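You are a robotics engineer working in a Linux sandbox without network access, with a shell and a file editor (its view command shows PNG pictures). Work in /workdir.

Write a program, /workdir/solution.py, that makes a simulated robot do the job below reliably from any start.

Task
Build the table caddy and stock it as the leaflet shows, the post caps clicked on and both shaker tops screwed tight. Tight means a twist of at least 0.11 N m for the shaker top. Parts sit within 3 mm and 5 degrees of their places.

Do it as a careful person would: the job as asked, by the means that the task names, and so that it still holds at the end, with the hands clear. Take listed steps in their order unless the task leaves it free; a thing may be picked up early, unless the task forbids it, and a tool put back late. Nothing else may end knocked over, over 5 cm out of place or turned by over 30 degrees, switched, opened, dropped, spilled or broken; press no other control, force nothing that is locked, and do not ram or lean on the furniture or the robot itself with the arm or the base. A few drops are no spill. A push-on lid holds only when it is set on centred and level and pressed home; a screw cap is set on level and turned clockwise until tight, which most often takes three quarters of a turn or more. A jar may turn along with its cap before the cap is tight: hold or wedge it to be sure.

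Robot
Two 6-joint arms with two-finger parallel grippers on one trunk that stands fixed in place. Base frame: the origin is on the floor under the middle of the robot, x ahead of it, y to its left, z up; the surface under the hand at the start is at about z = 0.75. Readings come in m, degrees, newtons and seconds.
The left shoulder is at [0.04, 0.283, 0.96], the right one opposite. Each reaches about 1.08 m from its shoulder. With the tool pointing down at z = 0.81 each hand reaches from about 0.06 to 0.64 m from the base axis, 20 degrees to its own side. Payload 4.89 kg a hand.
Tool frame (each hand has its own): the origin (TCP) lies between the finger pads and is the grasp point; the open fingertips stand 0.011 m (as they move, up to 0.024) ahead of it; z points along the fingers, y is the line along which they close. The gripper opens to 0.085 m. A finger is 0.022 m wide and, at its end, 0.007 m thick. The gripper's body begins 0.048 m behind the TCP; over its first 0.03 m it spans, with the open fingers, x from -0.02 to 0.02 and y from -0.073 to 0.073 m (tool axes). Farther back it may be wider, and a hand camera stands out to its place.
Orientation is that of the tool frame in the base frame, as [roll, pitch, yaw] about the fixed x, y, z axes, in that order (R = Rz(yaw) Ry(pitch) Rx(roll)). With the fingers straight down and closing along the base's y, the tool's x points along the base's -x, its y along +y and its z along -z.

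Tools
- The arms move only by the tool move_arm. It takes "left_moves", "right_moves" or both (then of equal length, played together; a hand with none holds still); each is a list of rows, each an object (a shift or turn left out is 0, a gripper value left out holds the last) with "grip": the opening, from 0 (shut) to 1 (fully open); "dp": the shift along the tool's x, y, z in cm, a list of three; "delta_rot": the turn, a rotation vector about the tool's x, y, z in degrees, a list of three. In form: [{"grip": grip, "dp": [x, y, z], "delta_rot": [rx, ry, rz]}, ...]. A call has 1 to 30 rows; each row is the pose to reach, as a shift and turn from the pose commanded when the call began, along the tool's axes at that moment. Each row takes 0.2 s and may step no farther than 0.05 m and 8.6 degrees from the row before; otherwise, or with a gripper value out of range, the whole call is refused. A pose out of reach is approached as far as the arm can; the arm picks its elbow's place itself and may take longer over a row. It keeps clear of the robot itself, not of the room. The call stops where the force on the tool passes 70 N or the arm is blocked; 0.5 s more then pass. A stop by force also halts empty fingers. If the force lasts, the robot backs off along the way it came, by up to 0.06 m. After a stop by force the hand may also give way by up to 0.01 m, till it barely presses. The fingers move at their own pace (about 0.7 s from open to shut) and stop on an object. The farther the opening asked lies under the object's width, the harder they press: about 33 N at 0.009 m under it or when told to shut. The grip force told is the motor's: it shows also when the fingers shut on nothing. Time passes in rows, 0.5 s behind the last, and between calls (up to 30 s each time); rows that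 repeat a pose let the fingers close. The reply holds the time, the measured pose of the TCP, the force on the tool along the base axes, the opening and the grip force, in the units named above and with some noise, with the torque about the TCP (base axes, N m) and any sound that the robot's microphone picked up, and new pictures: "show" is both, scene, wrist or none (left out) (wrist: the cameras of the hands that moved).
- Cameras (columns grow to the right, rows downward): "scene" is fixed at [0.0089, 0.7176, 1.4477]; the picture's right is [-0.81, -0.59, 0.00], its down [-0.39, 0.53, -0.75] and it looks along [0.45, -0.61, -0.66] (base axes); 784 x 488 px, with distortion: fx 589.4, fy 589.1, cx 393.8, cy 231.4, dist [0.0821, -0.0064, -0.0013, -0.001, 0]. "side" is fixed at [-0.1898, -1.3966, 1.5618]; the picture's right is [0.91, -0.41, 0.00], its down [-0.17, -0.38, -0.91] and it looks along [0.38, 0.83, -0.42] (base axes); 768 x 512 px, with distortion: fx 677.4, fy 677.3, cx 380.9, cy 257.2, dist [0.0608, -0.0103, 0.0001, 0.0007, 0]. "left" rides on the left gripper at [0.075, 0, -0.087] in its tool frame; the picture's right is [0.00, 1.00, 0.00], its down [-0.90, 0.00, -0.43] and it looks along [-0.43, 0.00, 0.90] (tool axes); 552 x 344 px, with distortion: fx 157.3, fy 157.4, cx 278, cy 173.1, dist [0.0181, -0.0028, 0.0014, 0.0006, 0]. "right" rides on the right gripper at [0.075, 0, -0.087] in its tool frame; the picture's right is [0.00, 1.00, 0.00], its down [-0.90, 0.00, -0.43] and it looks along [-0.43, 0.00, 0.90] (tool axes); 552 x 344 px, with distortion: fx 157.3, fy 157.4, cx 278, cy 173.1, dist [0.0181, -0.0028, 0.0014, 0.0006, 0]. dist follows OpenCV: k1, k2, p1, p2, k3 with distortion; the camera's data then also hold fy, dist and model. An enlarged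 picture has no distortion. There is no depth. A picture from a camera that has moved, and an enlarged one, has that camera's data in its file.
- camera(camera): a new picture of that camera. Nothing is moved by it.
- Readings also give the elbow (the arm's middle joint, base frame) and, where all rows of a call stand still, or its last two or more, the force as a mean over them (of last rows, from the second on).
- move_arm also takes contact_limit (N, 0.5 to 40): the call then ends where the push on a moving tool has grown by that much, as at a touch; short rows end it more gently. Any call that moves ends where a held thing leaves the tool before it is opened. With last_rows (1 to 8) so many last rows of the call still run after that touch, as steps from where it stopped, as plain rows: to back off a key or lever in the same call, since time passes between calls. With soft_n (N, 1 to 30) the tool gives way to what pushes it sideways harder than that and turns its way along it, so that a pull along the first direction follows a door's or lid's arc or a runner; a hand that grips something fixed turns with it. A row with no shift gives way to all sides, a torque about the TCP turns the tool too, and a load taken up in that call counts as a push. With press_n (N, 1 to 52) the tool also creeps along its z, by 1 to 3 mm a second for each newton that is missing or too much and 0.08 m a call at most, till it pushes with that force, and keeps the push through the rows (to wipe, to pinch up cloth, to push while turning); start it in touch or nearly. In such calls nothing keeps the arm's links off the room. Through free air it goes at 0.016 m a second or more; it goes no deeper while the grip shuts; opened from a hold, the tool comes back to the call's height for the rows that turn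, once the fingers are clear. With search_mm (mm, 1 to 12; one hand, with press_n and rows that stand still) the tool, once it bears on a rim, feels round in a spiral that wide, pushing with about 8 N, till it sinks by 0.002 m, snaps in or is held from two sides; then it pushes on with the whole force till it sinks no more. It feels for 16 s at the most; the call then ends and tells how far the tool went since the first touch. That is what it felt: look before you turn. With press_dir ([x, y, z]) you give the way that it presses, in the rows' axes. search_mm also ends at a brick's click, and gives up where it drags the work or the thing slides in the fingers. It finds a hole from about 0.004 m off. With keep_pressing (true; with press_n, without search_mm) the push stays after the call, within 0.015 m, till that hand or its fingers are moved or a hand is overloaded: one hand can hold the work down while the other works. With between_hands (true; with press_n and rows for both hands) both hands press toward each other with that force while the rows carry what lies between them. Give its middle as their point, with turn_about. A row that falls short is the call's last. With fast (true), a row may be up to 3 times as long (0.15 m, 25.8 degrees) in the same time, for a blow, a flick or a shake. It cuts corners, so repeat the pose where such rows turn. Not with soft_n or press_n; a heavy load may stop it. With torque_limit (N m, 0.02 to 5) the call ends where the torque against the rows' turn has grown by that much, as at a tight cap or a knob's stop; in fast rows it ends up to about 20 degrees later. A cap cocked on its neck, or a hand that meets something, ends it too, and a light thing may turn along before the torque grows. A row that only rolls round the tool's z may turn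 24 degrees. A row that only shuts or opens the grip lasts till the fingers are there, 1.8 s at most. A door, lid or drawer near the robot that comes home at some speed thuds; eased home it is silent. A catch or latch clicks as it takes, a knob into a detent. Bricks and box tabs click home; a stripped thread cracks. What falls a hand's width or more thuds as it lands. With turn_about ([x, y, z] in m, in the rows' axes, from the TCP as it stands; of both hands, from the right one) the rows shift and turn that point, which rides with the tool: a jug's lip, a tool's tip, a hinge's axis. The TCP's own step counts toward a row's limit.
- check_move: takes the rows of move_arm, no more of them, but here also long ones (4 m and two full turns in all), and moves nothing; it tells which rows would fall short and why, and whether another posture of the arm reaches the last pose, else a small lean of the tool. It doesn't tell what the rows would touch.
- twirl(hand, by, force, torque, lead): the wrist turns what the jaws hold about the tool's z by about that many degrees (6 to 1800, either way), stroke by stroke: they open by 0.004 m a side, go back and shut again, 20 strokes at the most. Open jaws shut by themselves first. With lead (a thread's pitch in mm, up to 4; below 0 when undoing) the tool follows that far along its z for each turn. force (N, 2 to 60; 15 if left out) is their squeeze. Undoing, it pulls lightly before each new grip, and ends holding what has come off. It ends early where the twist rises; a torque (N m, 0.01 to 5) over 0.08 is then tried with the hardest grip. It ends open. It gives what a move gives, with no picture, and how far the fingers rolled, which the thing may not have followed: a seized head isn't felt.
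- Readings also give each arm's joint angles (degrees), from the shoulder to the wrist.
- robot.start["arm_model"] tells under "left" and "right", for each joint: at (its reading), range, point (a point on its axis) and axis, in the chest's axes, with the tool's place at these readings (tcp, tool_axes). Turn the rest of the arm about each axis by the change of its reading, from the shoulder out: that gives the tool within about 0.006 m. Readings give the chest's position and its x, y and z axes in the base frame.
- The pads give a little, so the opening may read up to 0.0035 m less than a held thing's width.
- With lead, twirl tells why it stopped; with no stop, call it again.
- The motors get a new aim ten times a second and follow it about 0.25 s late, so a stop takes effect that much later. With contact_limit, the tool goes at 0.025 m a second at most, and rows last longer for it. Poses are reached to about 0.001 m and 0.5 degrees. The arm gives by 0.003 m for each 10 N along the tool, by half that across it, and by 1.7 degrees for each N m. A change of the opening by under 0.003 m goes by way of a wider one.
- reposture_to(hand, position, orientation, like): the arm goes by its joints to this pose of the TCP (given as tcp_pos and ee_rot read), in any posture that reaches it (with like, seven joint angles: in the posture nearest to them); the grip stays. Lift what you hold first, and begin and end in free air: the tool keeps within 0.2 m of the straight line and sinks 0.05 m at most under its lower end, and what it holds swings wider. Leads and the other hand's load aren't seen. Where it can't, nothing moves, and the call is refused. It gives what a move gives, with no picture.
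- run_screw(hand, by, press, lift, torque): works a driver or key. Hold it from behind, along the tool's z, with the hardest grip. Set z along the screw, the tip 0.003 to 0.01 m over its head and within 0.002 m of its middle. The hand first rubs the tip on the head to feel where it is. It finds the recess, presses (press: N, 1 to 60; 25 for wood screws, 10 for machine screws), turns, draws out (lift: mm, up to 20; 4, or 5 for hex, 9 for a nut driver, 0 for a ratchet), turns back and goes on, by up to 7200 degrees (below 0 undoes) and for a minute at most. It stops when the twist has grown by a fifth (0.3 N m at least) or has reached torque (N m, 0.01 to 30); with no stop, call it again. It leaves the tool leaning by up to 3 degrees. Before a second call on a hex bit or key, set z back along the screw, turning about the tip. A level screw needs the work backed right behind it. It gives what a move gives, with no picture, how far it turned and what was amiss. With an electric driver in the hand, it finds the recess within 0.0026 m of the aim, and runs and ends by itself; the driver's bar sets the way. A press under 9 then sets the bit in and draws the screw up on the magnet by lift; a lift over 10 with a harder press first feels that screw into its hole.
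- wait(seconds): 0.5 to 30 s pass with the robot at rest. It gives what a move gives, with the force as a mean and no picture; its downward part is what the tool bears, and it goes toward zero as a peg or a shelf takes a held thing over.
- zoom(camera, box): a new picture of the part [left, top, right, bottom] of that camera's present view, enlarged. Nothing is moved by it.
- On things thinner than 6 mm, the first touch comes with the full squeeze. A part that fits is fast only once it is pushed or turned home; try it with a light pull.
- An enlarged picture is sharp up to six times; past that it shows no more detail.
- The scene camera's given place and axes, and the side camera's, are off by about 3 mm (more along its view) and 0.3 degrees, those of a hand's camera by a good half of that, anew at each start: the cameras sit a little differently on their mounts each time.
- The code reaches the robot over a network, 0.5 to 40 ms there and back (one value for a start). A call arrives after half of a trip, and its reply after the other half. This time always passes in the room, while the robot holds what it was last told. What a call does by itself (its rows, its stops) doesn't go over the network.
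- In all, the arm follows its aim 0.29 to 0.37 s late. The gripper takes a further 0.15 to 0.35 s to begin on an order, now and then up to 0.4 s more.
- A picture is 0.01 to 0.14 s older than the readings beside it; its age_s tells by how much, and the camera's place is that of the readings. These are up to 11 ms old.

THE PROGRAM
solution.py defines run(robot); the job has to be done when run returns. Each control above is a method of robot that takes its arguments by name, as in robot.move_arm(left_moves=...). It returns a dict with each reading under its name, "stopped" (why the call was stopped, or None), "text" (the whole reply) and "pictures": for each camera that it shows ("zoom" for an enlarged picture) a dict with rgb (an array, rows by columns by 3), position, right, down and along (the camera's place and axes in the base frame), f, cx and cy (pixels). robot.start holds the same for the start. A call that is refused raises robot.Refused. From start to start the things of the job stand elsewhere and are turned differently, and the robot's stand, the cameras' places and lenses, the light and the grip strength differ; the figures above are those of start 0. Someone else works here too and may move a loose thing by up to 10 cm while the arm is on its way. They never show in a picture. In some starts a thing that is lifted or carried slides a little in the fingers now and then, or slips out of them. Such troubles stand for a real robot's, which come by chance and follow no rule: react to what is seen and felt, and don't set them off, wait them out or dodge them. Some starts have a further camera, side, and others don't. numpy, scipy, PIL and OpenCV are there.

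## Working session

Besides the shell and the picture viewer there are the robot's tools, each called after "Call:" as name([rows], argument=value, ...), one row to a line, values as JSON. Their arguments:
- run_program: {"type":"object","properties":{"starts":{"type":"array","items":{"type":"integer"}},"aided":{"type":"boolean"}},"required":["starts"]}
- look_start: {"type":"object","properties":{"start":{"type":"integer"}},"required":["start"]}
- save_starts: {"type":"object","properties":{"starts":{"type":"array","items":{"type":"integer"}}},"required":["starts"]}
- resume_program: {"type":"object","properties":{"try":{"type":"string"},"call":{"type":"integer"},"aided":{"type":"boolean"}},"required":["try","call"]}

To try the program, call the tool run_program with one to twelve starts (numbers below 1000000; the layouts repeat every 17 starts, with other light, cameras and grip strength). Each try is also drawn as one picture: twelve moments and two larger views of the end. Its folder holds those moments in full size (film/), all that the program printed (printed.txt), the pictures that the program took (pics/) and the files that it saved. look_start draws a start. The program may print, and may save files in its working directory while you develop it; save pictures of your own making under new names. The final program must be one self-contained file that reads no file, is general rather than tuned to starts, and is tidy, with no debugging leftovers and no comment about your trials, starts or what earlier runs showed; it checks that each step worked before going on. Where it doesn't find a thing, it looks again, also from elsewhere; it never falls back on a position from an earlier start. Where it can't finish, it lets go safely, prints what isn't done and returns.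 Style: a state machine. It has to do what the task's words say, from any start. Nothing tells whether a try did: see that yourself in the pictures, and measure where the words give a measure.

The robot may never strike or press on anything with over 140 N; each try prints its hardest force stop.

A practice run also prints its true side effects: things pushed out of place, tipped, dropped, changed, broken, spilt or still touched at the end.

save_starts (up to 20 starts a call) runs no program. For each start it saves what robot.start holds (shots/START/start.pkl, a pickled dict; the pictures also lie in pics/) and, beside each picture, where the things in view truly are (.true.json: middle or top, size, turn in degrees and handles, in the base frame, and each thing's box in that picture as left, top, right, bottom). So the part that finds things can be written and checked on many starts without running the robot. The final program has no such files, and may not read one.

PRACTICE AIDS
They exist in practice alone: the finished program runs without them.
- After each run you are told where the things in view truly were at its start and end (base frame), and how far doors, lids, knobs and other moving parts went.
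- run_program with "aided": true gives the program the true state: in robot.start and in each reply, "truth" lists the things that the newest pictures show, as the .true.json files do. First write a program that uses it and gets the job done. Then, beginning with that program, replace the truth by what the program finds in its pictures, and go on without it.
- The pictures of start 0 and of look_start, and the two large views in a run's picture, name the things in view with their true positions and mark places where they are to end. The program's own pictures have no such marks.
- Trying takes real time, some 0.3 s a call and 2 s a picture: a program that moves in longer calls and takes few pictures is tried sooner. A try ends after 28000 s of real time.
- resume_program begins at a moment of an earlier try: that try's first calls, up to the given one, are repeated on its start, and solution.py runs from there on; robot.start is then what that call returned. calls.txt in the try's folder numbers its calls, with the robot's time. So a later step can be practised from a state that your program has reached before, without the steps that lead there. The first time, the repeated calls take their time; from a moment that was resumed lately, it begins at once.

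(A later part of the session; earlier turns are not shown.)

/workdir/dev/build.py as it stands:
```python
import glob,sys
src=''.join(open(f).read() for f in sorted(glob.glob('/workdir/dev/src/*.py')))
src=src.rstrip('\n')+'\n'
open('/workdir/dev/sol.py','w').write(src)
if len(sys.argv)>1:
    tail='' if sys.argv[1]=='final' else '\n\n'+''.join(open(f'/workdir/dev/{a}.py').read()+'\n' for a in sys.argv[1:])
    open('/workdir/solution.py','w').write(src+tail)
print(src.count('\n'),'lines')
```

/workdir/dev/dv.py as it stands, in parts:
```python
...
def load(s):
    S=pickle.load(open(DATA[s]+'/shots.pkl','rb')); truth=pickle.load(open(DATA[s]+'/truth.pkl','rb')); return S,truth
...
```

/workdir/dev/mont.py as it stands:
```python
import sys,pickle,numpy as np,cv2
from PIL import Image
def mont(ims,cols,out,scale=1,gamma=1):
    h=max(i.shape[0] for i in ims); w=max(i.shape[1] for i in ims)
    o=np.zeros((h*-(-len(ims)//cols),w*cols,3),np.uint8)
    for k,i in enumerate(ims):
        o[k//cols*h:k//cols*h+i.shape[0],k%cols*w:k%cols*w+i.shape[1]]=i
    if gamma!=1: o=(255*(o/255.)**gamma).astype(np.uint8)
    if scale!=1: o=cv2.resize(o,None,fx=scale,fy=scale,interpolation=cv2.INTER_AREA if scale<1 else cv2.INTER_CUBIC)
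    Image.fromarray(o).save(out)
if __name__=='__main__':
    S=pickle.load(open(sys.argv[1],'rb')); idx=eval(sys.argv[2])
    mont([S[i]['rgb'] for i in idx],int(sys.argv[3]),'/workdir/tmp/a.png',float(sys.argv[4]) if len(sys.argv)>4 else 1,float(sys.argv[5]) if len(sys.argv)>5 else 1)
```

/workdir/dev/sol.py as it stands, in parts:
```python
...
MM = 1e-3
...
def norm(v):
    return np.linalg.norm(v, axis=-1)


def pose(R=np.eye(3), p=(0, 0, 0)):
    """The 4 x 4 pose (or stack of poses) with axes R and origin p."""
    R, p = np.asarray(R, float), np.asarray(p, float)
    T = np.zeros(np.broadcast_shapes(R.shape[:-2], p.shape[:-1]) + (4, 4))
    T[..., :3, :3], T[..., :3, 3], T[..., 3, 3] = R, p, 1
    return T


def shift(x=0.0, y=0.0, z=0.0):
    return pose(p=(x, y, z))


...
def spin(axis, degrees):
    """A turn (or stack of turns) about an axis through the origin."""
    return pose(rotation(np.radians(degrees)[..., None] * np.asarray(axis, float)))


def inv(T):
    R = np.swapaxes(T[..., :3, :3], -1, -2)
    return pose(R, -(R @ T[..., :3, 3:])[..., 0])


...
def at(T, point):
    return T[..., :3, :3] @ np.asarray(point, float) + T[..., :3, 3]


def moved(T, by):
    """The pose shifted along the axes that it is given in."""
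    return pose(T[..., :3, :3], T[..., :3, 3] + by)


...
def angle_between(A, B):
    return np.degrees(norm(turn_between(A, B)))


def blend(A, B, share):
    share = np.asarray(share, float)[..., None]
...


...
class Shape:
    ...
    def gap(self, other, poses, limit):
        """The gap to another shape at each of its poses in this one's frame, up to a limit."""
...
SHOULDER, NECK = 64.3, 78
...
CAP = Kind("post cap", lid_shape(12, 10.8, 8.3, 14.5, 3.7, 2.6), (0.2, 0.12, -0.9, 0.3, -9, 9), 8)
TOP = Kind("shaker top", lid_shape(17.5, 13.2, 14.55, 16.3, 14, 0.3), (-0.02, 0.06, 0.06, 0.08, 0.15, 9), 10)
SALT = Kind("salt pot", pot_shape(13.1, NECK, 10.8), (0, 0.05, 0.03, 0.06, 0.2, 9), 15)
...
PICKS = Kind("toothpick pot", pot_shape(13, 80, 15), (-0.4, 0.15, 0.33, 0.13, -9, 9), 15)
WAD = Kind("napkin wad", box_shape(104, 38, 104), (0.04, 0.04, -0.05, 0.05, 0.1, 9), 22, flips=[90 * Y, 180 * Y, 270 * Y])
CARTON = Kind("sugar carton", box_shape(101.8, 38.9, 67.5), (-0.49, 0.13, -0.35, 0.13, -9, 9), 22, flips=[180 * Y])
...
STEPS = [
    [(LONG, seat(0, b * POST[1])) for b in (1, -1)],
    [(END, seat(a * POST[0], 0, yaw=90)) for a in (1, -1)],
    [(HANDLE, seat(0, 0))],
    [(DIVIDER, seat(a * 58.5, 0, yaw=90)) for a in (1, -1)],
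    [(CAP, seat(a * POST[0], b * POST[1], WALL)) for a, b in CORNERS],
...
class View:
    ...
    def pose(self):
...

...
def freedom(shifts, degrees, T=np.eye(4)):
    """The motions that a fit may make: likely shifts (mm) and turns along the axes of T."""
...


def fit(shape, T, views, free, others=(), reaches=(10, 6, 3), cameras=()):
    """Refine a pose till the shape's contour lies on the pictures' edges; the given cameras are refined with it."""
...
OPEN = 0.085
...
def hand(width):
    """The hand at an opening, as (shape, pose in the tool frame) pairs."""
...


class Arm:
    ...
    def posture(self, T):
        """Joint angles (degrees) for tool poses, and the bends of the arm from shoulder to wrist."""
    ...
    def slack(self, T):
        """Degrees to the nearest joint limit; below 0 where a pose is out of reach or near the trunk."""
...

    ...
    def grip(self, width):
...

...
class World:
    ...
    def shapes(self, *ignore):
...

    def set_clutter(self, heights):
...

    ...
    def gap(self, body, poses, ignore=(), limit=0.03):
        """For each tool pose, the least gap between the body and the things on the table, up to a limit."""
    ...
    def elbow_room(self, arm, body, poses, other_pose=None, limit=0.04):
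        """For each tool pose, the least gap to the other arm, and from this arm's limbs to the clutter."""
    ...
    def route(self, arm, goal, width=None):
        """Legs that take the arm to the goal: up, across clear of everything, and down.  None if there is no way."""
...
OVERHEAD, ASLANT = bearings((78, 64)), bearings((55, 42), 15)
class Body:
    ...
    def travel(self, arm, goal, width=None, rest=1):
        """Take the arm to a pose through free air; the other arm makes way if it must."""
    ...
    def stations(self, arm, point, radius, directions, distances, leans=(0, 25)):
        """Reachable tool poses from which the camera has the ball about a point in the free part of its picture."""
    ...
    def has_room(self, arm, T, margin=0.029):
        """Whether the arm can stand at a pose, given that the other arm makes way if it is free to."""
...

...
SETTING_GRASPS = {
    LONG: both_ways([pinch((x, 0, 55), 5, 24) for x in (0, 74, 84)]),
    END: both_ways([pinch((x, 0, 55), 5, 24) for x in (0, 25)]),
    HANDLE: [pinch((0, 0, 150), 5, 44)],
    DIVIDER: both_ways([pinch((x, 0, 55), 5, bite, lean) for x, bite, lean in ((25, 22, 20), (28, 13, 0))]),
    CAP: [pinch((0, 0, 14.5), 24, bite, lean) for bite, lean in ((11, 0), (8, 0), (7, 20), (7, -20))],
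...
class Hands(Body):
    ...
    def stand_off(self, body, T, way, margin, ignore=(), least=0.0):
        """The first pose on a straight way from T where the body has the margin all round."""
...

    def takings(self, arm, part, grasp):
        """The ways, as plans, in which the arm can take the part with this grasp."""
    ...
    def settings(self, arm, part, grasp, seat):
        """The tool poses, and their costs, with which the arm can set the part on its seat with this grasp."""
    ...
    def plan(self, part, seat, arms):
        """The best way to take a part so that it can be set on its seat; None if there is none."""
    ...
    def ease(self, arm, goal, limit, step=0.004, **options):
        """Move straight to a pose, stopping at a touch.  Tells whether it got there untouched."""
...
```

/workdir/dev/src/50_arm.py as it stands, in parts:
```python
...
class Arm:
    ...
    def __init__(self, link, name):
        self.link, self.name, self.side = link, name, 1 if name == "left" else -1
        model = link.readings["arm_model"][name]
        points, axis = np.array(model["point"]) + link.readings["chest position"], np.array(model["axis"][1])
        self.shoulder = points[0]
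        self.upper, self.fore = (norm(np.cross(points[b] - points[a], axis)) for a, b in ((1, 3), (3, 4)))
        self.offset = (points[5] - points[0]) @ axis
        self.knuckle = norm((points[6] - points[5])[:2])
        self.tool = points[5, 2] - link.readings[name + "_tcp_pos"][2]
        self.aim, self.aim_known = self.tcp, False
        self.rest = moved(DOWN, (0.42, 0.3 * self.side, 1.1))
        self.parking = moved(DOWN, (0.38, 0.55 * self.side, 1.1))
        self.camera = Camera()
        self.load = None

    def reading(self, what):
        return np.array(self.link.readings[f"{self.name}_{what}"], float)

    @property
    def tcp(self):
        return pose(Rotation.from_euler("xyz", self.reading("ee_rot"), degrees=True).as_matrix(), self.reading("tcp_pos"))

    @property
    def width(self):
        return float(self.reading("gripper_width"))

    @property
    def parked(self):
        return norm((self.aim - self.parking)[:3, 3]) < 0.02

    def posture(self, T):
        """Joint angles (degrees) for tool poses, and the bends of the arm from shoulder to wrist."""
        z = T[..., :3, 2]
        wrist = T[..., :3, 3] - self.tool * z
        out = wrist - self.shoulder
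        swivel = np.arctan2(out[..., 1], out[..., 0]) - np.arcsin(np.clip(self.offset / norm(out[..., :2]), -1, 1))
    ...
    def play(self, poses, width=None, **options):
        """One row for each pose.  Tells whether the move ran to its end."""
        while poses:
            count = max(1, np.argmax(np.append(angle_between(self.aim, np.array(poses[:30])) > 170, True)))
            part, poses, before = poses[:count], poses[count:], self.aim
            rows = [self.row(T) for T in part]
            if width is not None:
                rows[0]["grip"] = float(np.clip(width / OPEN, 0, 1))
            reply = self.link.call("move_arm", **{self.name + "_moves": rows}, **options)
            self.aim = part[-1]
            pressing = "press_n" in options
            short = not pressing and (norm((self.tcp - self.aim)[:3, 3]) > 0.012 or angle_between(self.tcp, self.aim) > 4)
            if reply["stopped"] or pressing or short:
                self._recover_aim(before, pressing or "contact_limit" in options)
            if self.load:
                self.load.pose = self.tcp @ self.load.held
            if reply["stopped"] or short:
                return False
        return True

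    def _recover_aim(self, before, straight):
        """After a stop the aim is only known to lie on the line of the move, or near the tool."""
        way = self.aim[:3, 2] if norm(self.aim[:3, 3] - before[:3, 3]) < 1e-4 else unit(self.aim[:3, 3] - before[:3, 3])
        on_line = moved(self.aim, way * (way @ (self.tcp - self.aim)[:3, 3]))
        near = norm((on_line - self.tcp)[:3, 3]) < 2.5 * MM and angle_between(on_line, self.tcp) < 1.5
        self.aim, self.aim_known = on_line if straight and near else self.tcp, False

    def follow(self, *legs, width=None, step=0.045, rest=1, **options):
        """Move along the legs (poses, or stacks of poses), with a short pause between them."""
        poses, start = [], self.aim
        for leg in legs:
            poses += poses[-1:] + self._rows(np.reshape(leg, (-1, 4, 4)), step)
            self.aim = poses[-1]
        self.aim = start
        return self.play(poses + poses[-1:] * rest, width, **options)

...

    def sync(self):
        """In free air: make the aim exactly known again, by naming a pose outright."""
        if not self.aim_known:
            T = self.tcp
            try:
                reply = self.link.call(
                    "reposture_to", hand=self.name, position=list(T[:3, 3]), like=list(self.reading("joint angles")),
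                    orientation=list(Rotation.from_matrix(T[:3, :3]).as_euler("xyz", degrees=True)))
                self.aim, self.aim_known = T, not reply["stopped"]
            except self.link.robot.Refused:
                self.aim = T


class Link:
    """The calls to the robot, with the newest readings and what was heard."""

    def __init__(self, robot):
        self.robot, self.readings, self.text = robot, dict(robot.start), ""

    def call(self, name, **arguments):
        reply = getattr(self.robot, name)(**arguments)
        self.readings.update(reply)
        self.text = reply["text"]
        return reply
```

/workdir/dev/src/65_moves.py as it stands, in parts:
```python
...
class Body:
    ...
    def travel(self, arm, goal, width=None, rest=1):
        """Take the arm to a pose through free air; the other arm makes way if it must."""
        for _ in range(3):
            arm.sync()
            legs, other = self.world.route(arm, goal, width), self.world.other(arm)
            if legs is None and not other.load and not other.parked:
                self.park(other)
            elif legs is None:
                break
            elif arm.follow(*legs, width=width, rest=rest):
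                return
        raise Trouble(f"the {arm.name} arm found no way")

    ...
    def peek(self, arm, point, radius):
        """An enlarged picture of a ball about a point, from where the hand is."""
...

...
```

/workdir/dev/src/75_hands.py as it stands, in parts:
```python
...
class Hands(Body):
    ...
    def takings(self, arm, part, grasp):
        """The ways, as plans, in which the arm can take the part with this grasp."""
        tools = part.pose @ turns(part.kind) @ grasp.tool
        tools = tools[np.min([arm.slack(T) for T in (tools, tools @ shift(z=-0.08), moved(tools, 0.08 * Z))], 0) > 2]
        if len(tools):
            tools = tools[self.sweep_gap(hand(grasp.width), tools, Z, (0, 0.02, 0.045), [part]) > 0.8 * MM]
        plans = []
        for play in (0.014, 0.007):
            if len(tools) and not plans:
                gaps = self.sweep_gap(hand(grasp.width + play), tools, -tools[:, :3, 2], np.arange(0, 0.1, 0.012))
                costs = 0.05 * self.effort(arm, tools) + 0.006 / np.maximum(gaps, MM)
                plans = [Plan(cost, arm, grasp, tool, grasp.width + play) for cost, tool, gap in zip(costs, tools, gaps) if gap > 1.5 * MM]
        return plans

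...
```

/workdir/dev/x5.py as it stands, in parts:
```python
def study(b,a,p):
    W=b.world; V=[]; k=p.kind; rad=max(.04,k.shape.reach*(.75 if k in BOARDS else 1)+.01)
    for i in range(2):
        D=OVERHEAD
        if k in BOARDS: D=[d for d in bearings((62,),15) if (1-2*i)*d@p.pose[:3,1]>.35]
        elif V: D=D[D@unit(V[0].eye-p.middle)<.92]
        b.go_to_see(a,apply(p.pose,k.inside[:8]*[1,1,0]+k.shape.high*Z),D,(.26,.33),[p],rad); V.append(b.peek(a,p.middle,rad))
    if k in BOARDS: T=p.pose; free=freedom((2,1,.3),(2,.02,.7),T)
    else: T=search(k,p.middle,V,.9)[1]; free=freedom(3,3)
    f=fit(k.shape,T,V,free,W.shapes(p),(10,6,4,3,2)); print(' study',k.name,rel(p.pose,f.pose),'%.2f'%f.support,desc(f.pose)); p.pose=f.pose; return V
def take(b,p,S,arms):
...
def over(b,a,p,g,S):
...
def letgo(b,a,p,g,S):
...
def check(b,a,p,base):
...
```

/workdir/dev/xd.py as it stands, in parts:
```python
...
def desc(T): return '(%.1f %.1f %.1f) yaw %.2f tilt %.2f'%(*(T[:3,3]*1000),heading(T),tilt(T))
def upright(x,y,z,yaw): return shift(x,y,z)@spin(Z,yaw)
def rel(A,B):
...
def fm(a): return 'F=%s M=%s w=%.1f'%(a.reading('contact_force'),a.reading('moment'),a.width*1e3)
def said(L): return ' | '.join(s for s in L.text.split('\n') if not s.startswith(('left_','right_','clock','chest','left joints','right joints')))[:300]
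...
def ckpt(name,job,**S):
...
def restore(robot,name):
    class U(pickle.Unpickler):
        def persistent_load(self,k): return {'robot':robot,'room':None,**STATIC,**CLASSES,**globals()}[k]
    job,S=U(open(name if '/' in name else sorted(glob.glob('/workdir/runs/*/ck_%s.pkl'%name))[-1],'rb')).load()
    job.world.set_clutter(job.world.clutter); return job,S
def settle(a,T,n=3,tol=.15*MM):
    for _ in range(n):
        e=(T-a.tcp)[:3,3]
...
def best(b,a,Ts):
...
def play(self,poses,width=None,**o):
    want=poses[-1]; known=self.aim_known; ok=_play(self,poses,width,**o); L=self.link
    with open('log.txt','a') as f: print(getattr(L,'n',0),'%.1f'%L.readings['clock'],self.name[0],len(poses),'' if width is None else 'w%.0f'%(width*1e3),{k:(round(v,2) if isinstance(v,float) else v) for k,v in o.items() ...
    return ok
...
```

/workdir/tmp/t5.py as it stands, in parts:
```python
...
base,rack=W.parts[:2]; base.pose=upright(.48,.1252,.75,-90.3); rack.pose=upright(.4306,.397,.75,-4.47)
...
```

```bash
cd /workdir; python3 - <<'E'
p='dev/src/50_arm.py'; s=open(p).read()
s=s.replace("        self.aim, self.aim_known = self.tcp, False\n","        self.aim, self.doubt = self.tcp, 1.0\n")
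a=s.index("            self.aim = part[-1]\n"); b=s.index("    def follow(")
s=s[:a]+'''            self.aim = part[-1]
            pressing = "press_n" in options
            short = not pressing and (norm((self.tcp - self.aim)[:3, 3]) > 0.012 or angle_between(self.tcp, self.aim) > 4)
            if reply["stopped"] or pressing or short:
                self.aim, self.doubt = self.tcp, 2.0
            elif norm(self.force) < 4:
                self._track(norm((self.aim - before)[:3, 3]) + MM * angle_between(self.aim, before))
            if self.load:
                self.load.pose = self.tcp @ self.load.held
            if reply["stopped"] or short:
                return False
        return True

    def _track(self, distance):
        """Rows count from the commanded pose, which no reading gives: keep it as a running mean of where the tool arrives."""
        if distance > 0.3 * MM:
            self.doubt += 0.02 + (distance / 0.15) ** 2 + 4 * (norm((self.tcp - self.aim)[:3, 3]) > 1.8 * MM)
            self.doubt /= self.doubt + 1
            self.aim = blend(self.aim, self.tcp, self.doubt)

'''+s[b:]
a=s.index("    def sync(self):"); b=s.index("\nclass Link")
s=s[:a]+s[b:]
s=s.replace('''    @property
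    def parked(self):''','''    @property
    def force(self):
        return self.reading("contact_force")

    @property
    def moment(self):
        return self.reading("moment")

    @property
    def parked(self):''')
open(p,'w').write(s)
p='dev/src/65_moves.py'; s=open(p).read()
s=s.replace("            arm.sync()\n","")
open(p,'w').write(s)
p='dev/xd.py'; s=open(p).read()
s=s.replace("known=self.aim_known; ","").replace("'K' if known else 'u',","")
s=s.replace("job.world.set_clutter(job.world.clutter); return","job.world.set_clutter(job.world.clutter)\n    for a in job.arms: a.doubt=9.\n    return")
open(p,'w').write(s)
E
cat > dev/x9.py <<'E'
def inhand(b,a,p,tag=''):
    v=b.peek(a,p.middle,p.kind.shape.reach+.006); T=a.tcp@p.held
    f=fit(p.kind.shape,T,[v],freedom((2,.2,2),(.2,3,.2),a.tcp),(),(16,10,6,4,3)); print(' inhand',tag,rel(a.tcp@shift(*at(p.held,p.kind.shape.middle)),a.tcp@shift(*at(inv(a.tcp)@f.pose,p.kind.shape.middle))),'ang %.1f'%angle_between(T,f.pose),'%.2f'%f.support)
    p.held=inv(a.tcp)@f.pose; p.pose=f.pose
def run(robot):
    b,_=restore(robot,'caps'); l,r=b.arms; W=b.world; L=b.link; base=W.parts[0]
    for k,S0 in STEPS[5]:
        S=base.pose@S0; p=[p for p in W.parts if p.kind is k and not p.placed][0]; print(k.name,L.readings['clock'])
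        a,g=take(b,p,S,[r] if p.pose[1,3]<0 else [l]); G=over(b,a,p,g,S); inhand(b,a,p); G=over(b,a,p,g,S)
        b.ease(a,moved(G,Z*.075),3); ok=b.ease(a,moved(G,-Z*1.5*MM),3); print(' touch',ok,rel(G,a.tcp),fm(a))
        if (a.tcp-G)[2,3]>.005: return
        letgo(b,a,p,g,S); p.pose=check(b,a,p,base); print(' in base',desc(inv(base.pose)@p.pose))
    ckpt('pots',b)
    k,S0=STEPS[6][0]; pot=[p for p in W.parts if p.kind is SALT][0]; S=pot.pose@shift(z=SHOULDER*MM); p=[p for p in W.parts if p.kind is k][0]
    a,g=take(b,p,S,[r,l]); G=over(b,a,p,g,S); inhand(b,a,p); ckpt('top',b,a=a,p=p,g=g,S=S,pot=pot)
E
python3 dev/build.py xd x5 x9
```

```text
1221 lines
```

Call:
resume_program(try="022_start0", call=725)

```text
start 0: the program crashed; ended at 1140 s after 120 calls; force stops 0; side effects: none; picture: runs/025_start0/film.png
truly, at the start (base frame, m): caddy base middle [0.48, 0.125, 0.791], turned -90.0 degrees; handle board middle [0.438, 0.48, 0.833], turned -5.0 degrees; long board middle [0.435, 0.44, 0.785], turned -5.0 degrees; end board middle [0.36, 0.359, 0.785], turned -5.0 degrees; cross divider middle [0.357, 0.316, 0.785], turned -5.0 degrees; long board middle [0.431, 0.397, 0.785], turned -5.0 degrees; end board middle [0.496, 0.349, 0.785], turned -5.0 degrees; cross divider middle [0.492, 0.306, 0.785], turned -5.0 degrees; salt pot middle [0.353, 0.069, 0.789], turned 111.0 degrees; pepper pot middle [0.343, 0.198, 0.789], turned 100.0 degrees; chilli pot middle [0.312, -0.217, 0.797], turned -173.0 degrees; toothpick pot middle [0.319, -0.377, 0.79], turned 61.0 degrees; sugar sachet carton middle [0.428, -0.081, 0.792], turned -16.0 degrees; cream napkin wad middle [0.525, -0.095, 0.81], turned -90.0 degrees; post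 cap middle [0.582, -0.079, 0.757], turned 101.0 degrees; post cap middle [0.427, -0.363, 0.757], turned -73.0 degrees
truly, at the end (base frame, m): caddy base middle [0.483, 0.126, 0.791], turned -91.0 degrees; handle board middle [0.483, 0.125, 0.843], turned -91.0 degrees; long board middle [0.428, 0.126, 0.795], turned -91.0 degrees; end board middle [0.482, 0.011, 0.795], turned 179.0 degrees; cross divider middle [0.483, 0.067, 0.795], turned -1.0 degrees; long board middle [0.538, 0.125, 0.795], turned -91.0 degrees; end board middle [0.484, 0.239, 0.795], turned -1.0 degrees; cross divider middle [0.484, 0.184, 0.795], turned 0.0 degrees; salt pot middle [0.459, 0.21, 0.807], turned 89.0 degrees; pepper pot middle [0.455, 0.043, 0.807], turned 89.0 degrees; chilli pot middle [0.51, 0.209, 0.807], turned 179.0 degrees; toothpick pot middle [0.507, 0.041, 0.808], turned 90.0 degrees; sugar sachet carton middle [0.428, -0.081, 0.792], turned -16.0 degrees; cream napkin wad middle [0.525, -0.095, 0.81], turned -90.0 degrees; post cap middle [0.576, -0.013, 0.757], turned 100.0 degrees; post cap middle [0.538, 0.239, 0.831], turned -115.0 degrees
r pot 1048.2
 study pepper pot d=(-0.75 0.18 -0.47) r=(0.26 0.14 -87.60) 0.55 (343.3 197.6 749.4) yaw -80.38 tilt 0.12
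 down True d=(-0.40 -0.17 0.14) r=(0.01 0.17 -0.08) F=[ 0.3 -0.1  0.5] M=[0.02 0.01 0.  ] w=55.2
 shut d=(-0.30 -0.16 0.04) r=(-0.09 0.17 -0.08) F=[-0.8  0.6 -0.1] M=[0.03 0.01 0.01] w=41.3
 up F=[-0.1  0.5 -1.9] M=[0.02 0.04 0.05] w=41.3
 inhand  d=(-0.21 -0.28 -0.68) r=(0.00 0.00 0.00) ang 0.4 0.62
 touch False d=(0.98 0.70 -0.53) r=(0.26 0.10 -0.03) F=[-0.3 -0.7 -0.3] M=[ 0.   -0.09 -0.01] w=40.9
 open F=[0.6 0.2 1. ] M=[0.01 0.03 0.01] w=45.2
 base d=(0.27 0.11 0.02) r=(0.01 -0.00 -0.08) 0.48
 CHECK pepper pot d=(-0.65 -1.44 0.33) r=(0.00 -0.27 -0.21) 0.63
 in base (83.7 -27.0 18.3) yaw -0.21 tilt 0.27
toothpick pot 1093.0
 study toothpick pot d=(1.06 -1.21 -7.34) r=(-0.50 -0.01 1.41) 0.65 (318.7 -376.3 749.9) yaw -119.55 tilt 0.30
 down True d=(-0.58 -0.32 0.14) r=(-0.12 0.05 -0.12) F=[ 0.1 -1.5  0.6] M=[ 0.03  0.02 -0.02] w=55.2
 shut d=(-0.04 -0.17 0.24) r=(-0.12 0.05 -0.12) F=[-0.3  0.2 -0.1] M=[ 0.    0.04 -0.01] w=40.7
 up F=[-0.4 -0.4 -0.8] M=[ 0.04 -0.02  0.02] w=40.7
 inhand  d=(-0.38 -0.51 -1.32) r=(0.00 0.00 0.00) ang 0.4 0.62
 touch False d=(0.23 0.69 -1.42) r=(0.08 0.12 -0.35) F=[-1.1  0.1  0.6] M=[0.05 0.   0.01] w=40.7
 open F=[ 0.  -0.6  0.2] M=[-0.01 -0.02  0.  ] w=45.2
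 base d=(-0.33 -0.18 0.01) r=(0.00 -0.00 0.08) 0.53
 CHECK toothpick pot d=(-3.18 1.70 1.24) r=(1.41 2.67 0.84) 0.73
 in base (81.2 27.3 19.2) yaw 0.88 tilt 3.02
CHECKPOINT pots 845
Traceback (most recent call last):
  File "solution.py", line 1324, in run
    a,g=take(b,p,S,[r,l]); G=over(b,a,p,g,S); inhand(b,a,p); ckpt('top',b,a=a,p=p,g=g,S=S,pot=pot)
        ~~~~^^^^^^^^^^^^^
  File "solution.py", line 1278, in take
    W=b.world; V=study(b,arms[0],p); pl=b.plan(p,S,arms); a=pl.arm; G=pl.tool
                 ~~~~~^^^^^^^^^^^^^
  File "solution.py", line 1273, in study
    b.go_to_see(a,apply(p.pose,k.inside[:8]*[1,1,0]+k.shape.high*Z),D,(.26,.33),[p],rad); V.append(b.peek(a,p.middle,rad))
    ~~~~~~~~~~~^^^^^^^^^^^^^^^^^^^^^^^^^^^^^^^^^^^^^^^^^^^^^^^^^^^^^^^^^^^^^^^^^^^^^^^^^
  File "solution.py", line 1091, in go_to_see
    raise Trouble(f"the {arm.name} camera cannot get a view")
<run_path>.Trouble: the right camera cannot get a view
```

```bash
cd /workdir; cat > dev/off.py <<'E'
import sys; sys.path.insert(0,'/workdir/dev')
def offline(*tails):
    src=open('/workdir/dev/sol.py').read()+''.join(open(f'/workdir/dev/{a}.py').read()+'\n' for a in ('xd',)+tails)
    import types; m=types.ModuleType('<run_path>'); sys.modules['<run_path>']=m; exec(compile(src,'sol','exec'),m.__dict__); return m
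E
python3 - <<'E'
import sys; sys.path.insert(0,'/workdir/dev')
from off import *
m=offline('x5'); globals().update({k:v for k,v in m.__dict__.items() if not k.startswith('__')})
b,_=restore(None,'pots'); W=b.world
for p in W.parts:
    if p.kind in (TOP,WAD,CARTON,CAP): print(p.kind.name,desc(p.pose),p.placed)
p=[p for p in W.parts if p.kind is TOP][0]
for a in b.arms:
    P=b.stations(a,p.middle,.04,OVERHEAD,(.26,.33)); print(a.name,len(P),sum(b.has_room(a,T) for T in P[:200]))
E
```

```text
sugar carton (426.7 -78.1 760.2) yaw -16.16 tilt 2.60 False
napkin wad (528.6 -86.3 758.7) yaw -90.48 tilt 5.39 False
shaker top (313.1 -281.1 773.1) yaw 0.19 tilt 176.88 False
shaker top (314.1 -17.8 769.2) yaw -18.16 tilt 166.68 False
post cap (429.7 240.4 822.7) yaw -90.78 tilt 0.03 True
post cap (538.7 238.9 822.8) yaw -90.78 tilt 0.03 True
post cap (426.6 12.4 822.7) yaw -90.78 tilt 0.03 True
post cap (535.6 11.0 822.8) yaw -90.78 tilt 0.03 True
left 1357 158
right 1147 200
```

```bash
cd /workdir; sed -i 's|b.go_to_see(a,apply(p.pose,k.inside\[:8\]\*\[1,1,0\]+k.shape.high\*Z),D|b.go_to_see(a,apply(p.pose,k.inside[:8])*[1,1,0]+apply(p.pose,k.shape.hull)[:,2].max()*Z,D|' dev/x5.py
cat > dev/x10.py <<'E'
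def inhand(b,a,p,tag=''):
    v=b.peek(a,p.middle,p.kind.shape.reach+.006); T=a.tcp@p.held
    f=fit(p.kind.shape,T,[v],freedom((2,.2,2),(.2,3,.2),a.tcp),(),(16,10,6,4,3)); print(' inhand',tag,rel(a.tcp@shift(*at(p.held,p.kind.shape.middle)),a.tcp@shift(*at(inv(a.tcp)@f.pose,p.kind.shape.middle))),'ang %.1f'%angle_between(T,f.pose),'%.2f'%f.support)
    p.held=inv(a.tcp)@f.pose; p.pose=f.pose
def run(robot):
    b,_=restore(robot,'pots'); l,r=b.arms; W=b.world; L=b.link; base=W.parts[0]
    for k,S0 in STEPS[5]:
        q=[p for p in W.parts if p.kind is k][0]
        if k is PICKS: q.pose=base.pose@S0
    k,S0=STEPS[6][0]; pot=[p for p in W.parts if p.kind is SALT][0]; S=pose(base.pose[:3,:3],pot.pose[:3,3])@shift(z=SHOULDER*MM); p=[p for p in W.parts if p.kind is k][0]
    a,g=take(b,p,S,[r,l]); inhand(b,a,p)
    yaws=np.arange(0,-360,-5.); T=S@spin(Z,yaws)@g.tool
    print(' '.join('%d:%.0f/%.0f'%(y,x*1e3,s) for y,x,s in zip(yaws,W.gap(hand(.043),T,[p,pot],.009),a.slack(T)) if x>0))
    G=over(b,a,p,g,S); inhand(b,a,p); ckpt('top',b,a=a,p=p,g=g,S=S,pot=pot)
E
python3 dev/build.py xd x5 x10
```

```text
1221 lines
```

Call:
resume_program(try="025_start0", call=845)

```text
start 0: the program crashed; ended at 1145 s after 4 calls; force stops 0; side effects: none; picture: runs/026_start0/film.png
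truly, at the start (base frame, m): caddy base middle [0.48, 0.125, 0.791], turned -90.0 degrees; handle board middle [0.438, 0.48, 0.833], turned -5.0 degrees; long board middle [0.435, 0.44, 0.785], turned -5.0 degrees; end board middle [0.36, 0.359, 0.785], turned -5.0 degrees; cross divider middle [0.357, 0.316, 0.785], turned -5.0 degrees; long board middle [0.431, 0.397, 0.785], turned -5.0 degrees; end board middle [0.496, 0.349, 0.785], turned -5.0 degrees; cross divider middle [0.492, 0.306, 0.785], turned -5.0 degrees; salt pot middle [0.353, 0.069, 0.789], turned 111.0 degrees; pepper pot middle [0.343, 0.198, 0.789], turned 100.0 degrees; chilli pot middle [0.312, -0.217, 0.797], turned -173.0 degrees; toothpick pot middle [0.319, -0.377, 0.79], turned 61.0 degrees; sugar sachet carton middle [0.428, -0.081, 0.792], turned -16.0 degrees; cream napkin wad middle [0.525, -0.095, 0.81], turned -90.0 degrees; post cap middle [0.582, -0.079, 0.757], turned 101.0 degrees; post cap middle [0.427, -0.363, 0.757], turned -73.0 degrees
truly, at the end (base frame, m): caddy base middle [0.483, 0.126, 0.791], turned -91.0 degrees; handle board middle [0.483, 0.125, 0.843], turned -91.0 degrees; long board middle [0.428, 0.126, 0.795], turned -91.0 degrees; end board middle [0.482, 0.011, 0.795], turned 179.0 degrees; cross divider middle [0.483, 0.067, 0.795], turned -1.0 degrees; long board middle [0.538, 0.125, 0.795], turned -91.0 degrees; end board middle [0.484, 0.239, 0.795], turned -1.0 degrees; cross divider middle [0.484, 0.184, 0.795], turned 0.0 degrees; salt pot middle [0.459, 0.21, 0.807], turned 89.0 degrees; pepper pot middle [0.455, 0.043, 0.807], turned 89.0 degrees; chilli pot middle [0.51, 0.209, 0.807], turned 179.0 degrees; toothpick pot middle [0.507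, 0.041, 0.808], turned 90.0 degrees; sugar sachet carton middle [0.428, -0.081, 0.792], turned -16.0 degrees; cream napkin wad middle [0.525, -0.095, 0.81], turned -90.0 degrees; post cap middle [0.538, 0.239, 0.831], turned -115.0 degrees; post cap middle [0.427, 0.012, 0.831], turned -96.0 degrees
 study shaker top d=(0.71 1.28 2.59) r=(-3.37 -0.55 -11.16) 0.47 (313.8 -282.3 770.4) yaw 11.36 tilt 178.62
Traceback (most recent call last):
  File "solution.py", line 1320, in run
    a,g=take(b,p,S,[r,l]); inhand(b,a,p)
        ~~~~^^^^^^^^^^^^^
  File "solution.py", line 1278, in take
    W=b.world; V=study(b,arms[0],p); pl=b.plan(p,S,arms); a=pl.arm; G=pl.tool
                                                            ^^^^^^
AttributeError: 'NoneType' object has no attribute 'arm'
```

```bash
cd /workdir; cat > dev/pics.py <<'E'
import sys,glob; sys.path.insert(0,'/workdir/dev')
from mont import *
run=sorted(glob.glob('/workdir/runs/%s*'%sys.argv[1]))[0]; F=sorted(glob.glob(run+'/pics/*.png'),key=lambda f:int(f.split('/')[-1].split('_')[0]))
sel=sys.argv[2]
F=eval('F['+sel+']') if ':' in sel else [f for n in eval('['+sel+']') for f in F if int(f.split('/')[-1].split('_')[0])==n]
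print([f.split('/')[-1] for f in F])
mont([np.array(Image.open(f).convert('RGB')) for f in F],int(sys.argv[3]),'/workdir/tmp/a.png',float(sys.argv[4]) if len(sys.argv)>4 else 1,0.8)
E
python3 dev/pics.py 026 -2: 2
```

```text
['910_zoom.png', '912_zoom.png']
```

View /workdir/tmp/a.png

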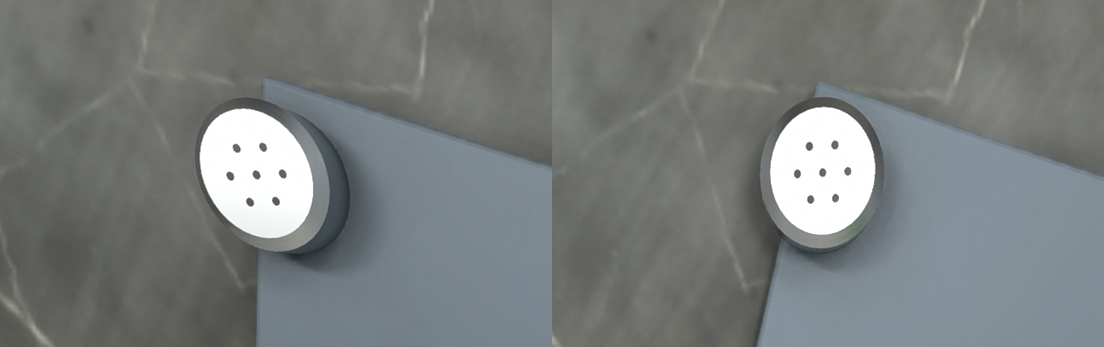

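```bash
cd /workdir; sed -i 's|    else: T=search(k,p.middle,V,.9)\[1\]; free=freedom(3,3)|    else: T=search(k,p.middle,V,.9)[1]; free=freedom(3,3)\n    if k is TOP and tilt(T)>90: T=moved(T@spin(X,180),-Z*.0135)|' dev/x5.py; python3 dev/build.py xd x5 x10
```

```text
1221 lines
```

Call:
resume_program(try="025_start0", call=845)

```text
start 0: the program crashed; ended at 1148 s after 5 calls; force stops 0; side effects: none; picture: runs/027_start0/film.png
truly, at the start (base frame, m): caddy base middle [0.48, 0.125, 0.791], turned -90.0 degrees; handle board middle [0.438, 0.48, 0.833], turned -5.0 degrees; long board middle [0.435, 0.44, 0.785], turned -5.0 degrees; end board middle [0.36, 0.359, 0.785], turned -5.0 degrees; cross divider middle [0.357, 0.316, 0.785], turned -5.0 degrees; long board middle [0.431, 0.397, 0.785], turned -5.0 degrees; end board middle [0.496, 0.349, 0.785], turned -5.0 degrees; cross divider middle [0.492, 0.306, 0.785], turned -5.0 degrees; salt pot middle [0.353, 0.069, 0.789], turned 111.0 degrees; pepper pot middle [0.343, 0.198, 0.789], turned 100.0 degrees; chilli pot middle [0.312, -0.217, 0.797], turned -173.0 degrees; toothpick pot middle [0.319, -0.377, 0.79], turned 61.0 degrees; sugar sachet carton middle [0.428, -0.081, 0.792], turned -16.0 degrees; cream napkin wad middle [0.525, -0.095, 0.81], turned -90.0 degrees; post cap middle [0.582, -0.079, 0.757], turned 101.0 degrees; post cap middle [0.427, -0.363, 0.757], turned -73.0 degrees
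truly, at the end (base frame, m): caddy base middle [0.483, 0.126, 0.791], turned -91.0 degrees; handle board middle [0.483, 0.125, 0.843], turned -91.0 degrees; long board middle [0.428, 0.126, 0.795], turned -91.0 degrees; end board middle [0.482, 0.011, 0.795], turned 179.0 degrees; cross divider middle [0.483, 0.067, 0.795], turned -1.0 degrees; long board middle [0.538, 0.125, 0.795], turned -91.0 degrees; end board middle [0.484, 0.239, 0.795], turned -1.0 degrees; cross divider middle [0.484, 0.184, 0.795], turned 0.0 degrees; salt pot middle [0.459, 0.21, 0.807], turned 89.0 degrees; pepper pot middle [0.455, 0.043, 0.807], turned 89.0 degrees; chilli pot middle [0.51, 0.209, 0.807], turned 179.0 degrees; toothpick pot middle [0.507, 0.041, 0.808], turned 90.0 degrees; sugar sachet carton middle [0.428, -0.081, 0.792], turned -16.0 degrees; cream napkin wad middle [0.525, -0.095, 0.81], turned -90.0 degrees; post cap middle [0.538, 0.239, 0.831], turned -115.0 degrees; post cap middle [0.427, 0.012, 0.831], turned -96.0 degrees
 study shaker top d=(0.91 1.88 15.69) r=(176.73 -7.46 -0.81) 0.70 (313.8 -282.2 757.3) yaw 5.01 tilt 0.46
Traceback (most recent call last):
  File "solution.py", line 1321, in run
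    a,g=take(b,p,S,[r,l]); inhand(b,a,p)
        ~~~~^^^^^^^^^^^^^
  File "solution.py", line 1280, in take
    b.travel(a,b.stand_off(hand(pl.opening),G,-G[:3,2],.014,least=.05),width=pl.opening)
    ~~~~~~~~^^^^^^^^^^^^^^^^^^^^^^^^^^^^^^^^^^^^^^^^^^^^^^^^^^^^^^^^^^^^^^^^^^^^^^^^^^^^
  File "solution.py", line 1019, in travel
    raise Trouble(f"the {arm.name} arm found no way")
<run_path>.Trouble: the left arm found no way
```

```bash
cd /workdir; cat > tmp/t7.py <<'E'
import sys; sys.path.insert(0,'/workdir/dev')
from off import *
m=offline('x5'); globals().update({k:v for k,v in m.__dict__.items() if not k.startswith('__')})
b,_=restore(None,'pots'); W=b.world; l,r=b.arms; base=W.parts[0]
p=[p for p in W.parts if p.kind is TOP][0]; p.pose=upright(.3138,-.2822,.7573,0)
[q for q in W.parts if q.kind is PICKS][0].pose=base.pose@STEPS[5][3][1]
S=base.pose@STEPS[6][0][1]; g=SETTING_GRASPS[TOP][0]
for a in b.arms:
    yaws=np.arange(0,-360,-10.); T=S@spin(Z,yaws)@g.tool
    print(a.name,' '.join('%d:%.0f/%.0f'%(y,x*1e3,s) for y,x,s in zip(yaws,W.gap(hand(.043),T,[p],.009),a.slack(T)) if x>0))
    print(len(b.settings(a,p,g,S)[0]),len(b.takings(a,p,g)))
pl=b.plan(p,S,[r,l]); G=pl.tool; H=b.stand_off(hand(pl.opening),G,-G[:3,2],.014,least=.05); print(desc(H),l.posture(H)[0],l.slack(H)); r.aim=r.parking
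print(W.gap(hand(.05),H[None]),W.elbow_room(l,hand(.05),H[None])); print(l.posture(H)[1],r.posture(r.aim)[1])
print(desc(l.aim),W.route(l,H,.05) is None)
E
python3 tmp/t7.py
```

```text
left 0:1/28 -10:1/28 -20:1/28 -30:2/28 -90:3/-0 -100:7/-10 -110:7/0 -120:7/10 -130:7/20 -140:6/28 -150:2/28 -160:1/28 -170:1/28 -180:1/28 -190:1/28 -200:1/28 -210:2/28 -270:3/28 -280:7/28 -290:7/28 -300:7/28 -310:7/28 -320:6/28 -330:2/28 -340:1/28 -350:1/28
16 23
right 0:1/32 -10:1/22 -20:1/12 -30:2/2 -90:3/38 -100:7/48 -110:7/57 -120:7/57 -130:7/57 -140:6/57 -150:2/57 -160:1/57 -170:1/57 -180:1/57 -190:1/57 -200:1/57 -210:2/57 -270:3/57 -280:7/57 -290:7/57 -300:7/57 -310:7/57 -320:6/57 -330:2/57 -340:1/52 -350:1/42
17 0
(313.8 -282.2 836.9) yaw 180.00 tilt 180.00 [ 59.78  43.35  75.66 119.01  90.    59.78] 56.64980072658079
[0.03] [0.]
[[-0.06  0.35  0.96]
 [ 0.09  0.1   1.27]
 [ 0.21  0.17  1.27]
 [ 0.38 -0.13  1.08]
 [ 0.26 -0.2   1.08]
 [ 0.31 -0.28  1.08]] [[ 0.15 -0.33  0.96]
 [ 0.03 -0.2   1.35]
 [-0.06 -0.3   1.35]
 [ 0.21 -0.57  1.34]
 [ 0.31 -0.48  1.34]
 [ 0.38 -0.55  1.34]]
(376.6 547.4 1101.7) yaw -179.72 tilt 179.72 True
```

```bash
cd /workdir; python3 - <<'E'
p='dev/src/75_hands.py'; s=open(p).read()
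s=s.replace('''        plans = []
        for play in (0.014, 0.007):''','''        if len(tools):
            other = self.world.other(arm).parking
            tools = tools[np.min([self.world.elbow_room(arm, hand(OPEN), T, other) for T in (tools, tools @ shift(z=-0.08))], 0) > 0.02]
        plans = []
        for play in (0.014, 0.007):''')
open(p,'w').write(s)
E
cat > dev/x10.py <<'E'
def inhand(b,a,p,tag=''):
    v=b.peek(a,p.middle,p.kind.shape.reach+.006); T=a.tcp@p.held
    f=fit(p.kind.shape,T,[v],freedom((2,.2,2),(.2,3,.2),a.tcp),(),(16,10,6,4,3)); print(' inhand',tag,rel(a.tcp@shift(*at(p.held,p.kind.shape.middle)),a.tcp@shift(*at(inv(a.tcp)@f.pose,p.kind.shape.middle))),'ang %.1f'%angle_between(T,f.pose),'%.2f'%f.support)
    p.held=inv(a.tcp)@f.pose; p.pose=f.pose
def run(robot):
    b,_=restore(robot,'pots'); l,r=b.arms; W=b.world; L=b.link; base=W.parts[0]
    for k,S0 in STEPS[5]:
        q=[p for p in W.parts if p.kind is k][0]
        if k is PICKS: q.pose=base.pose@S0
    k,S0=STEPS[6][0]; pot=[p for p in W.parts if p.kind is SALT][0]; S=pose(base.pose[:3,:3],pot.pose[:3,3])@shift(z=SHOULDER*MM); p=[p for p in W.parts if p.kind is k][0]
    a,g=take(b,p,S,[r,l]); inhand(b,a,p)
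    T=S@spin(Z,-270)@g.tool; G=moved(T,S[:3,3]-(T@p.held)[:3,3]); b.travel(a,moved(G,Z*.03),rest=2); inhand(b,a,p); G=moved(T,S[:3,3]-(T@p.held)[:3,3])
    V=[b.peek(a,at(pot.pose,Z*.06),.04)]; f=fit(SALT.shape,pot.pose,V,freedom((2,2,.05),(.01,.01,3)),W.shapes(pot)); print('pot',rel(pot.pose,f.pose),f.support)
    ckpt('top',b,a=a,p=p,g=g,S=S,pot=pot,G=G)
    screw(b,a,p,g,S,pot,G)
def potyaw(b,a,pot,base,p):
    V=[b.peek(a,at(pot.pose,Z*.06),.04)]; best=max((fit(SALT.shape,pot.pose@spin(Z,y),V,freedom((1,1,.05),(.01,.01,5)),[s for s in b.world.shapes(pot)],(12,8,5,3)) for y in (-20,-10,0,10,20)),key=lambda f:f.support)
    print('   pot',desc(inv(base.pose)@best.pose),'%.2f'%best.support)
def screw(b,a,p,g,S,pot,G):
    L=b.link; base=b.world.parts[0]
    ok=b.ease(a,moved(G,-Z*MM),3,step=.0015); print(' touch',ok,rel(G,a.tcp),fm(a),said(L)[:30])
    a.play([a.aim]*5,press_n=4); print(' press',rel(G,a.tcp),fm(a),said(L)[:80]); potyaw(b,a,pot,base,p)
    for i in range(9):
        A=a.aim; ok=a.play([A@spin(Z,y) for y in range(5,61,5)],press_n=3,torque_limit=.1); print(' turn',i,ok,rel(G,a.tcp),fm(a),said(L)[:120]); potyaw(b,a,pot,base,p)
        if not ok: break
        a.grip(g.width+.007); a.follow(pose(G[:3,:3],a.aim[:3,3])); a.grip(0)
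    ckpt('turned',b,a=a,p=p,g=g,S=S,pot=pot,G=G)
E
python3 dev/build.py xd x5 x10
```

```text
1224 lines
```

Call:
resume_program(try="025_start0", call=845)

```text
start 0: the program ran to its end; ended at 1246 s after 59 calls; force stops 0; side effects: tc salt is still touched; tc top1 is still touched; picture: runs/028_start0/film.png
truly, at the start (base frame, m): caddy base middle [0.48, 0.125, 0.791], turned -90.0 degrees; handle board middle [0.438, 0.48, 0.833], turned -5.0 degrees; long board middle [0.435, 0.44, 0.785], turned -5.0 degrees; end board middle [0.36, 0.359, 0.785], turned -5.0 degrees; cross divider middle [0.357, 0.316, 0.785], turned -5.0 degrees; long board middle [0.431, 0.397, 0.785], turned -5.0 degrees; end board middle [0.496, 0.349, 0.785], turned -5.0 degrees; cross divider middle [0.492, 0.306, 0.785], turned -5.0 degrees; salt pot middle [0.353, 0.069, 0.789], turned 111.0 degrees; pepper pot middle [0.343, 0.198, 0.789], turned 100.0 degrees; chilli pot middle [0.312, -0.217, 0.797], turned -173.0 degrees; toothpick pot middle [0.319, -0.377, 0.79], turned 61.0 degrees; sugar sachet carton middle [0.428, -0.081, 0.792], turned -16.0 degrees; cream napkin wad middle [0.525, -0.095, 0.81], turned -90.0 degrees; post cap middle [0.582, -0.079, 0.757], turned 101.0 degrees; post cap middle [0.427, -0.363, 0.757], turned -73.0 degrees
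truly, at the end (base frame, m): caddy base middle [0.483, 0.126, 0.791], turned -91.0 degrees; handle board middle [0.484, 0.125, 0.843], turned -91.0 degrees; long board middle [0.428, 0.126, 0.795], turned -91.0 degrees; end board middle [0.482, 0.011, 0.795], turned 179.0 degrees; cross divider middle [0.483, 0.067, 0.795], turned -1.0 degrees; long board middle [0.538, 0.125, 0.795], turned -91.0 degrees; end board middle [0.485, 0.24, 0.795], turned -1.0 degrees; cross divider middle [0.484, 0.184, 0.795], turned 0.0 degrees; salt pot middle [0.458, 0.213, 0.807], turned 72.0 degrees; pepper pot middle [0.455, 0.043, 0.807], turned 89.0 degrees; chilli pot middle [0.51, 0.209, 0.807], turned 179.0 degrees; toothpick pot middle [0.507, 0.041, 0.808], turned 90.0 degrees; sugar sachet carton middle [0.428, -0.081, 0.792], turned -16.0 degrees; cream napkin wad middle [0.525, -0.095, 0.81], turned -90.0 degrees; post cap middle [0.539, 0.239, 0.831], turned -115.0 degrees; post cap middle [0.427, 0.012, 0.831], turned -96.0 degrees
 study shaker top d=(0.96 1.92 15.67) r=(123.55 -127.25 2.76) 0.74 (313.8 -282.2 757.3) yaw 91.87 tilt 0.48
 down True d=(-0.06 -0.70 0.60) r=(-0.13 -0.19 0.26) F=[-0.2  0.4 -0.2] M=[ 0.01 -0.04 -0.01] w=48.8
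 shut d=(0.12 -0.57 0.50) r=(-0.23 -0.19 0.26) F=[-0.7 -0.4  1. ] M=[0.02 0.   0.01] w=34.1
 up F=[-1.  -0.6 -0.4] M=[ 0.02  0.   -0.03] w=34.1
 inhand  d=(0.17 -0.54 -0.46) r=(0.00 0.00 0.00) ang 0.3 0.76
 inhand  d=(-0.20 0.28 -0.09) r=(0.00 0.00 0.00) ang 0.2 0.75
pot d=(0.40 -0.29 -0.01) r=(-0.01 -0.01 0.69) 0.5955350036297478
CHECKPOINT top 863
 touch False d=(-0.79 0.05 -10.95) r=(-0.09 -0.17 -0.28) F=[-0.9  0.4  0.6] M=[ 0.03 -0.02  0.02] w=34.1 stopped in row 15 (left hand):
 press d=(-1.18 0.15 -7.05) r=(0.01 -0.27 -0.28) F=[ 0.7 -2.4  3.8] M=[-0.05  0.05  0.  ] w=34.1 
   pot (-86.9 -24.8 18.4) yaw 0.47 tilt 1.31 0.58
 turn 0 True d=(-1.08 0.35 -6.55) r=(-0.25 -0.13 59.62) F=[-1.8  0.   2.4] M=[ 0.03 -0.03  0.05] w=34.1 
   pot (-87.7 -25.7 18.3) yaw -1.97 tilt 1.31 0.68
 turn 1 True d=(-1.58 0.76 -4.95) r=(-0.22 0.24 60.12) F=[-0.3 -0.2  2.6] M=[-0.01  0.01  0.02] w=34.2 
   pot (-88.4 -25.7 18.4) yaw -4.35 tilt 1.31 0.65
 turn 2 True d=(-1.39 -0.65 -3.45) r=(0.48 0.28 59.92) F=[-0.2 -0.2  3.2] M=[-0.01  0.04  0.02] w=34.0 
   pot (-87.1 -25.5 18.4) yaw -6.48 tilt 1.31 0.44
 turn 3 True d=(-0.37 0.84 -2.85) r=(-0.18 -0.46 60.32) F=[-0.7  0.4  2.4] M=[-0.01 -0.01  0.01] w=34.1 
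   pot (-87.7 -25.9 18.4) yaw -7.67 tilt 1.31 0.51
 turn 4 True d=(-0.17 1.04 -1.55) r=(-0.21 0.01 59.82) F=[0.  0.4 3.3] M=[ 0.08 -0.1   0.02] w=33.9 
   pot (-86.1 -24.9 18.4) yaw -16.41 tilt 1.31 0.59
 turn 5 True d=(-0.37 0.74 -0.05) r=(0.01 0.26 60.32) F=[-2.1  2.   2.9] M=[0.14 0.03 0.03] w=33.5 
   pot (-86.5 -25.3 18.4) yaw -18.10 tilt 1.31 0.55
 turn 6 True d=(0.23 0.73 1.75) r=(0.31 -0.05 59.82) F=[-0.1 -0.7  2.8] M=[0.02 0.02 0.04] w=33.7 
   pot (-86.6 -26.4 18.4) yaw -10.61 tilt 1.31 0.47
 turn 7 False d=(1.34 1.22 3.75) r=(0.33 -0.18 44.62) F=[ 0.1 -0.6 -0.6] M=[ 0.02 -0.02 -0.02] w=33.5 stopped in row 11 (left hand): the torque grew by the amount asked; the commanded pose is now the measured one
   pot (-87.7 -27.1 18.4) yaw -18.92 tilt 1.31 0.31
CHECKPOINT turned 904
```

```bash
cd /workdir; cat > dev/x11.py <<'E'
def potyaw(b,a,pot,base,p):
    V=[b.peek(a,at(pot.pose,Z*.06),.04)]; best=max((fit(SALT.shape,pot.pose@spin(Z,y),V,freedom((1,1,.05),(.01,.01,5)),[s for s in b.world.shapes(pot)],(12,8,5,3)) for y in (-20,-10,0,10,20)),key=lambda f:f.support)
    f=max((fit(TOP.shape,moved(p.pose,Z*z*MM),V,freedom((2,.2,2),(.2,1,.2),a.tcp),(),(12,8,5,3,3)) for z in (-3,0,3)),key=lambda f:f.support); p.pose=f.pose; p.held=inv(a.tcp)@p.pose
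    print('   pot',desc(inv(base.pose)@best.pose)[:30],'%.2f'%best.support,'top',desc(inv(base.pose)@f.pose),'%.2f'%f.support)
def run(robot):
    b,S=restore(robot,'top'); a,p,g,pot,G=[S[k] for k in 'a p g pot G'.split()]; L=b.link; base=b.world.parts[0]; pot.pose=pose(base.pose[:3,:3],pot.pose[:3,3])
    a.follow(moved(G,Z*.024)); a.follow(moved(G,Z*.018))
    ok=b.ease(a,moved(G,-Z*MM),3,step=.0015); print(' touch',ok,rel(G,a.tcp),fm(a),said(L)[:30])
    a.play([a.aim]*8,press_n=4); print(' press',rel(G,a.tcp),fm(a),said(L)[:80]); potyaw(b,a,pot,base,p)
    C=at(base.pose,(-.08625,-.02725,0))
    for i in range(12):
        A=a.aim; A2=moved(A,(C-A[:3,3])*[1,1,0]) if i else A
        ok=a.play([blend(A,A2,y/60)@spin(Z,y) for y in range(4,61,4)],press_n=2,torque_limit=.1); print(' turn',i,ok,rel(G,a.tcp),fm(a),said(L)[:60]); potyaw(b,a,pot,base,p)
        if not ok: break
        a.grip(g.width+.007); H=pose(G[:3,:3],at(p.pose@g.tool,(0,0,0))); a.follow(H); a.follow(H,rest=0); a.grip(0); p.held=inv(a.tcp)@p.pose
    for i in range(8):
        a.play([a.aim@spin(Z,2)]*6); print(' more',rel(G,a.tcp),fm(a),said(L)[:60])
        if abs(a.moment[2])>.2: break
    potyaw(b,a,pot,base,p)
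    ckpt('turned',b,**S)
E
python3 dev/build.py xd x5 x11
```

```text
1224 lines
```

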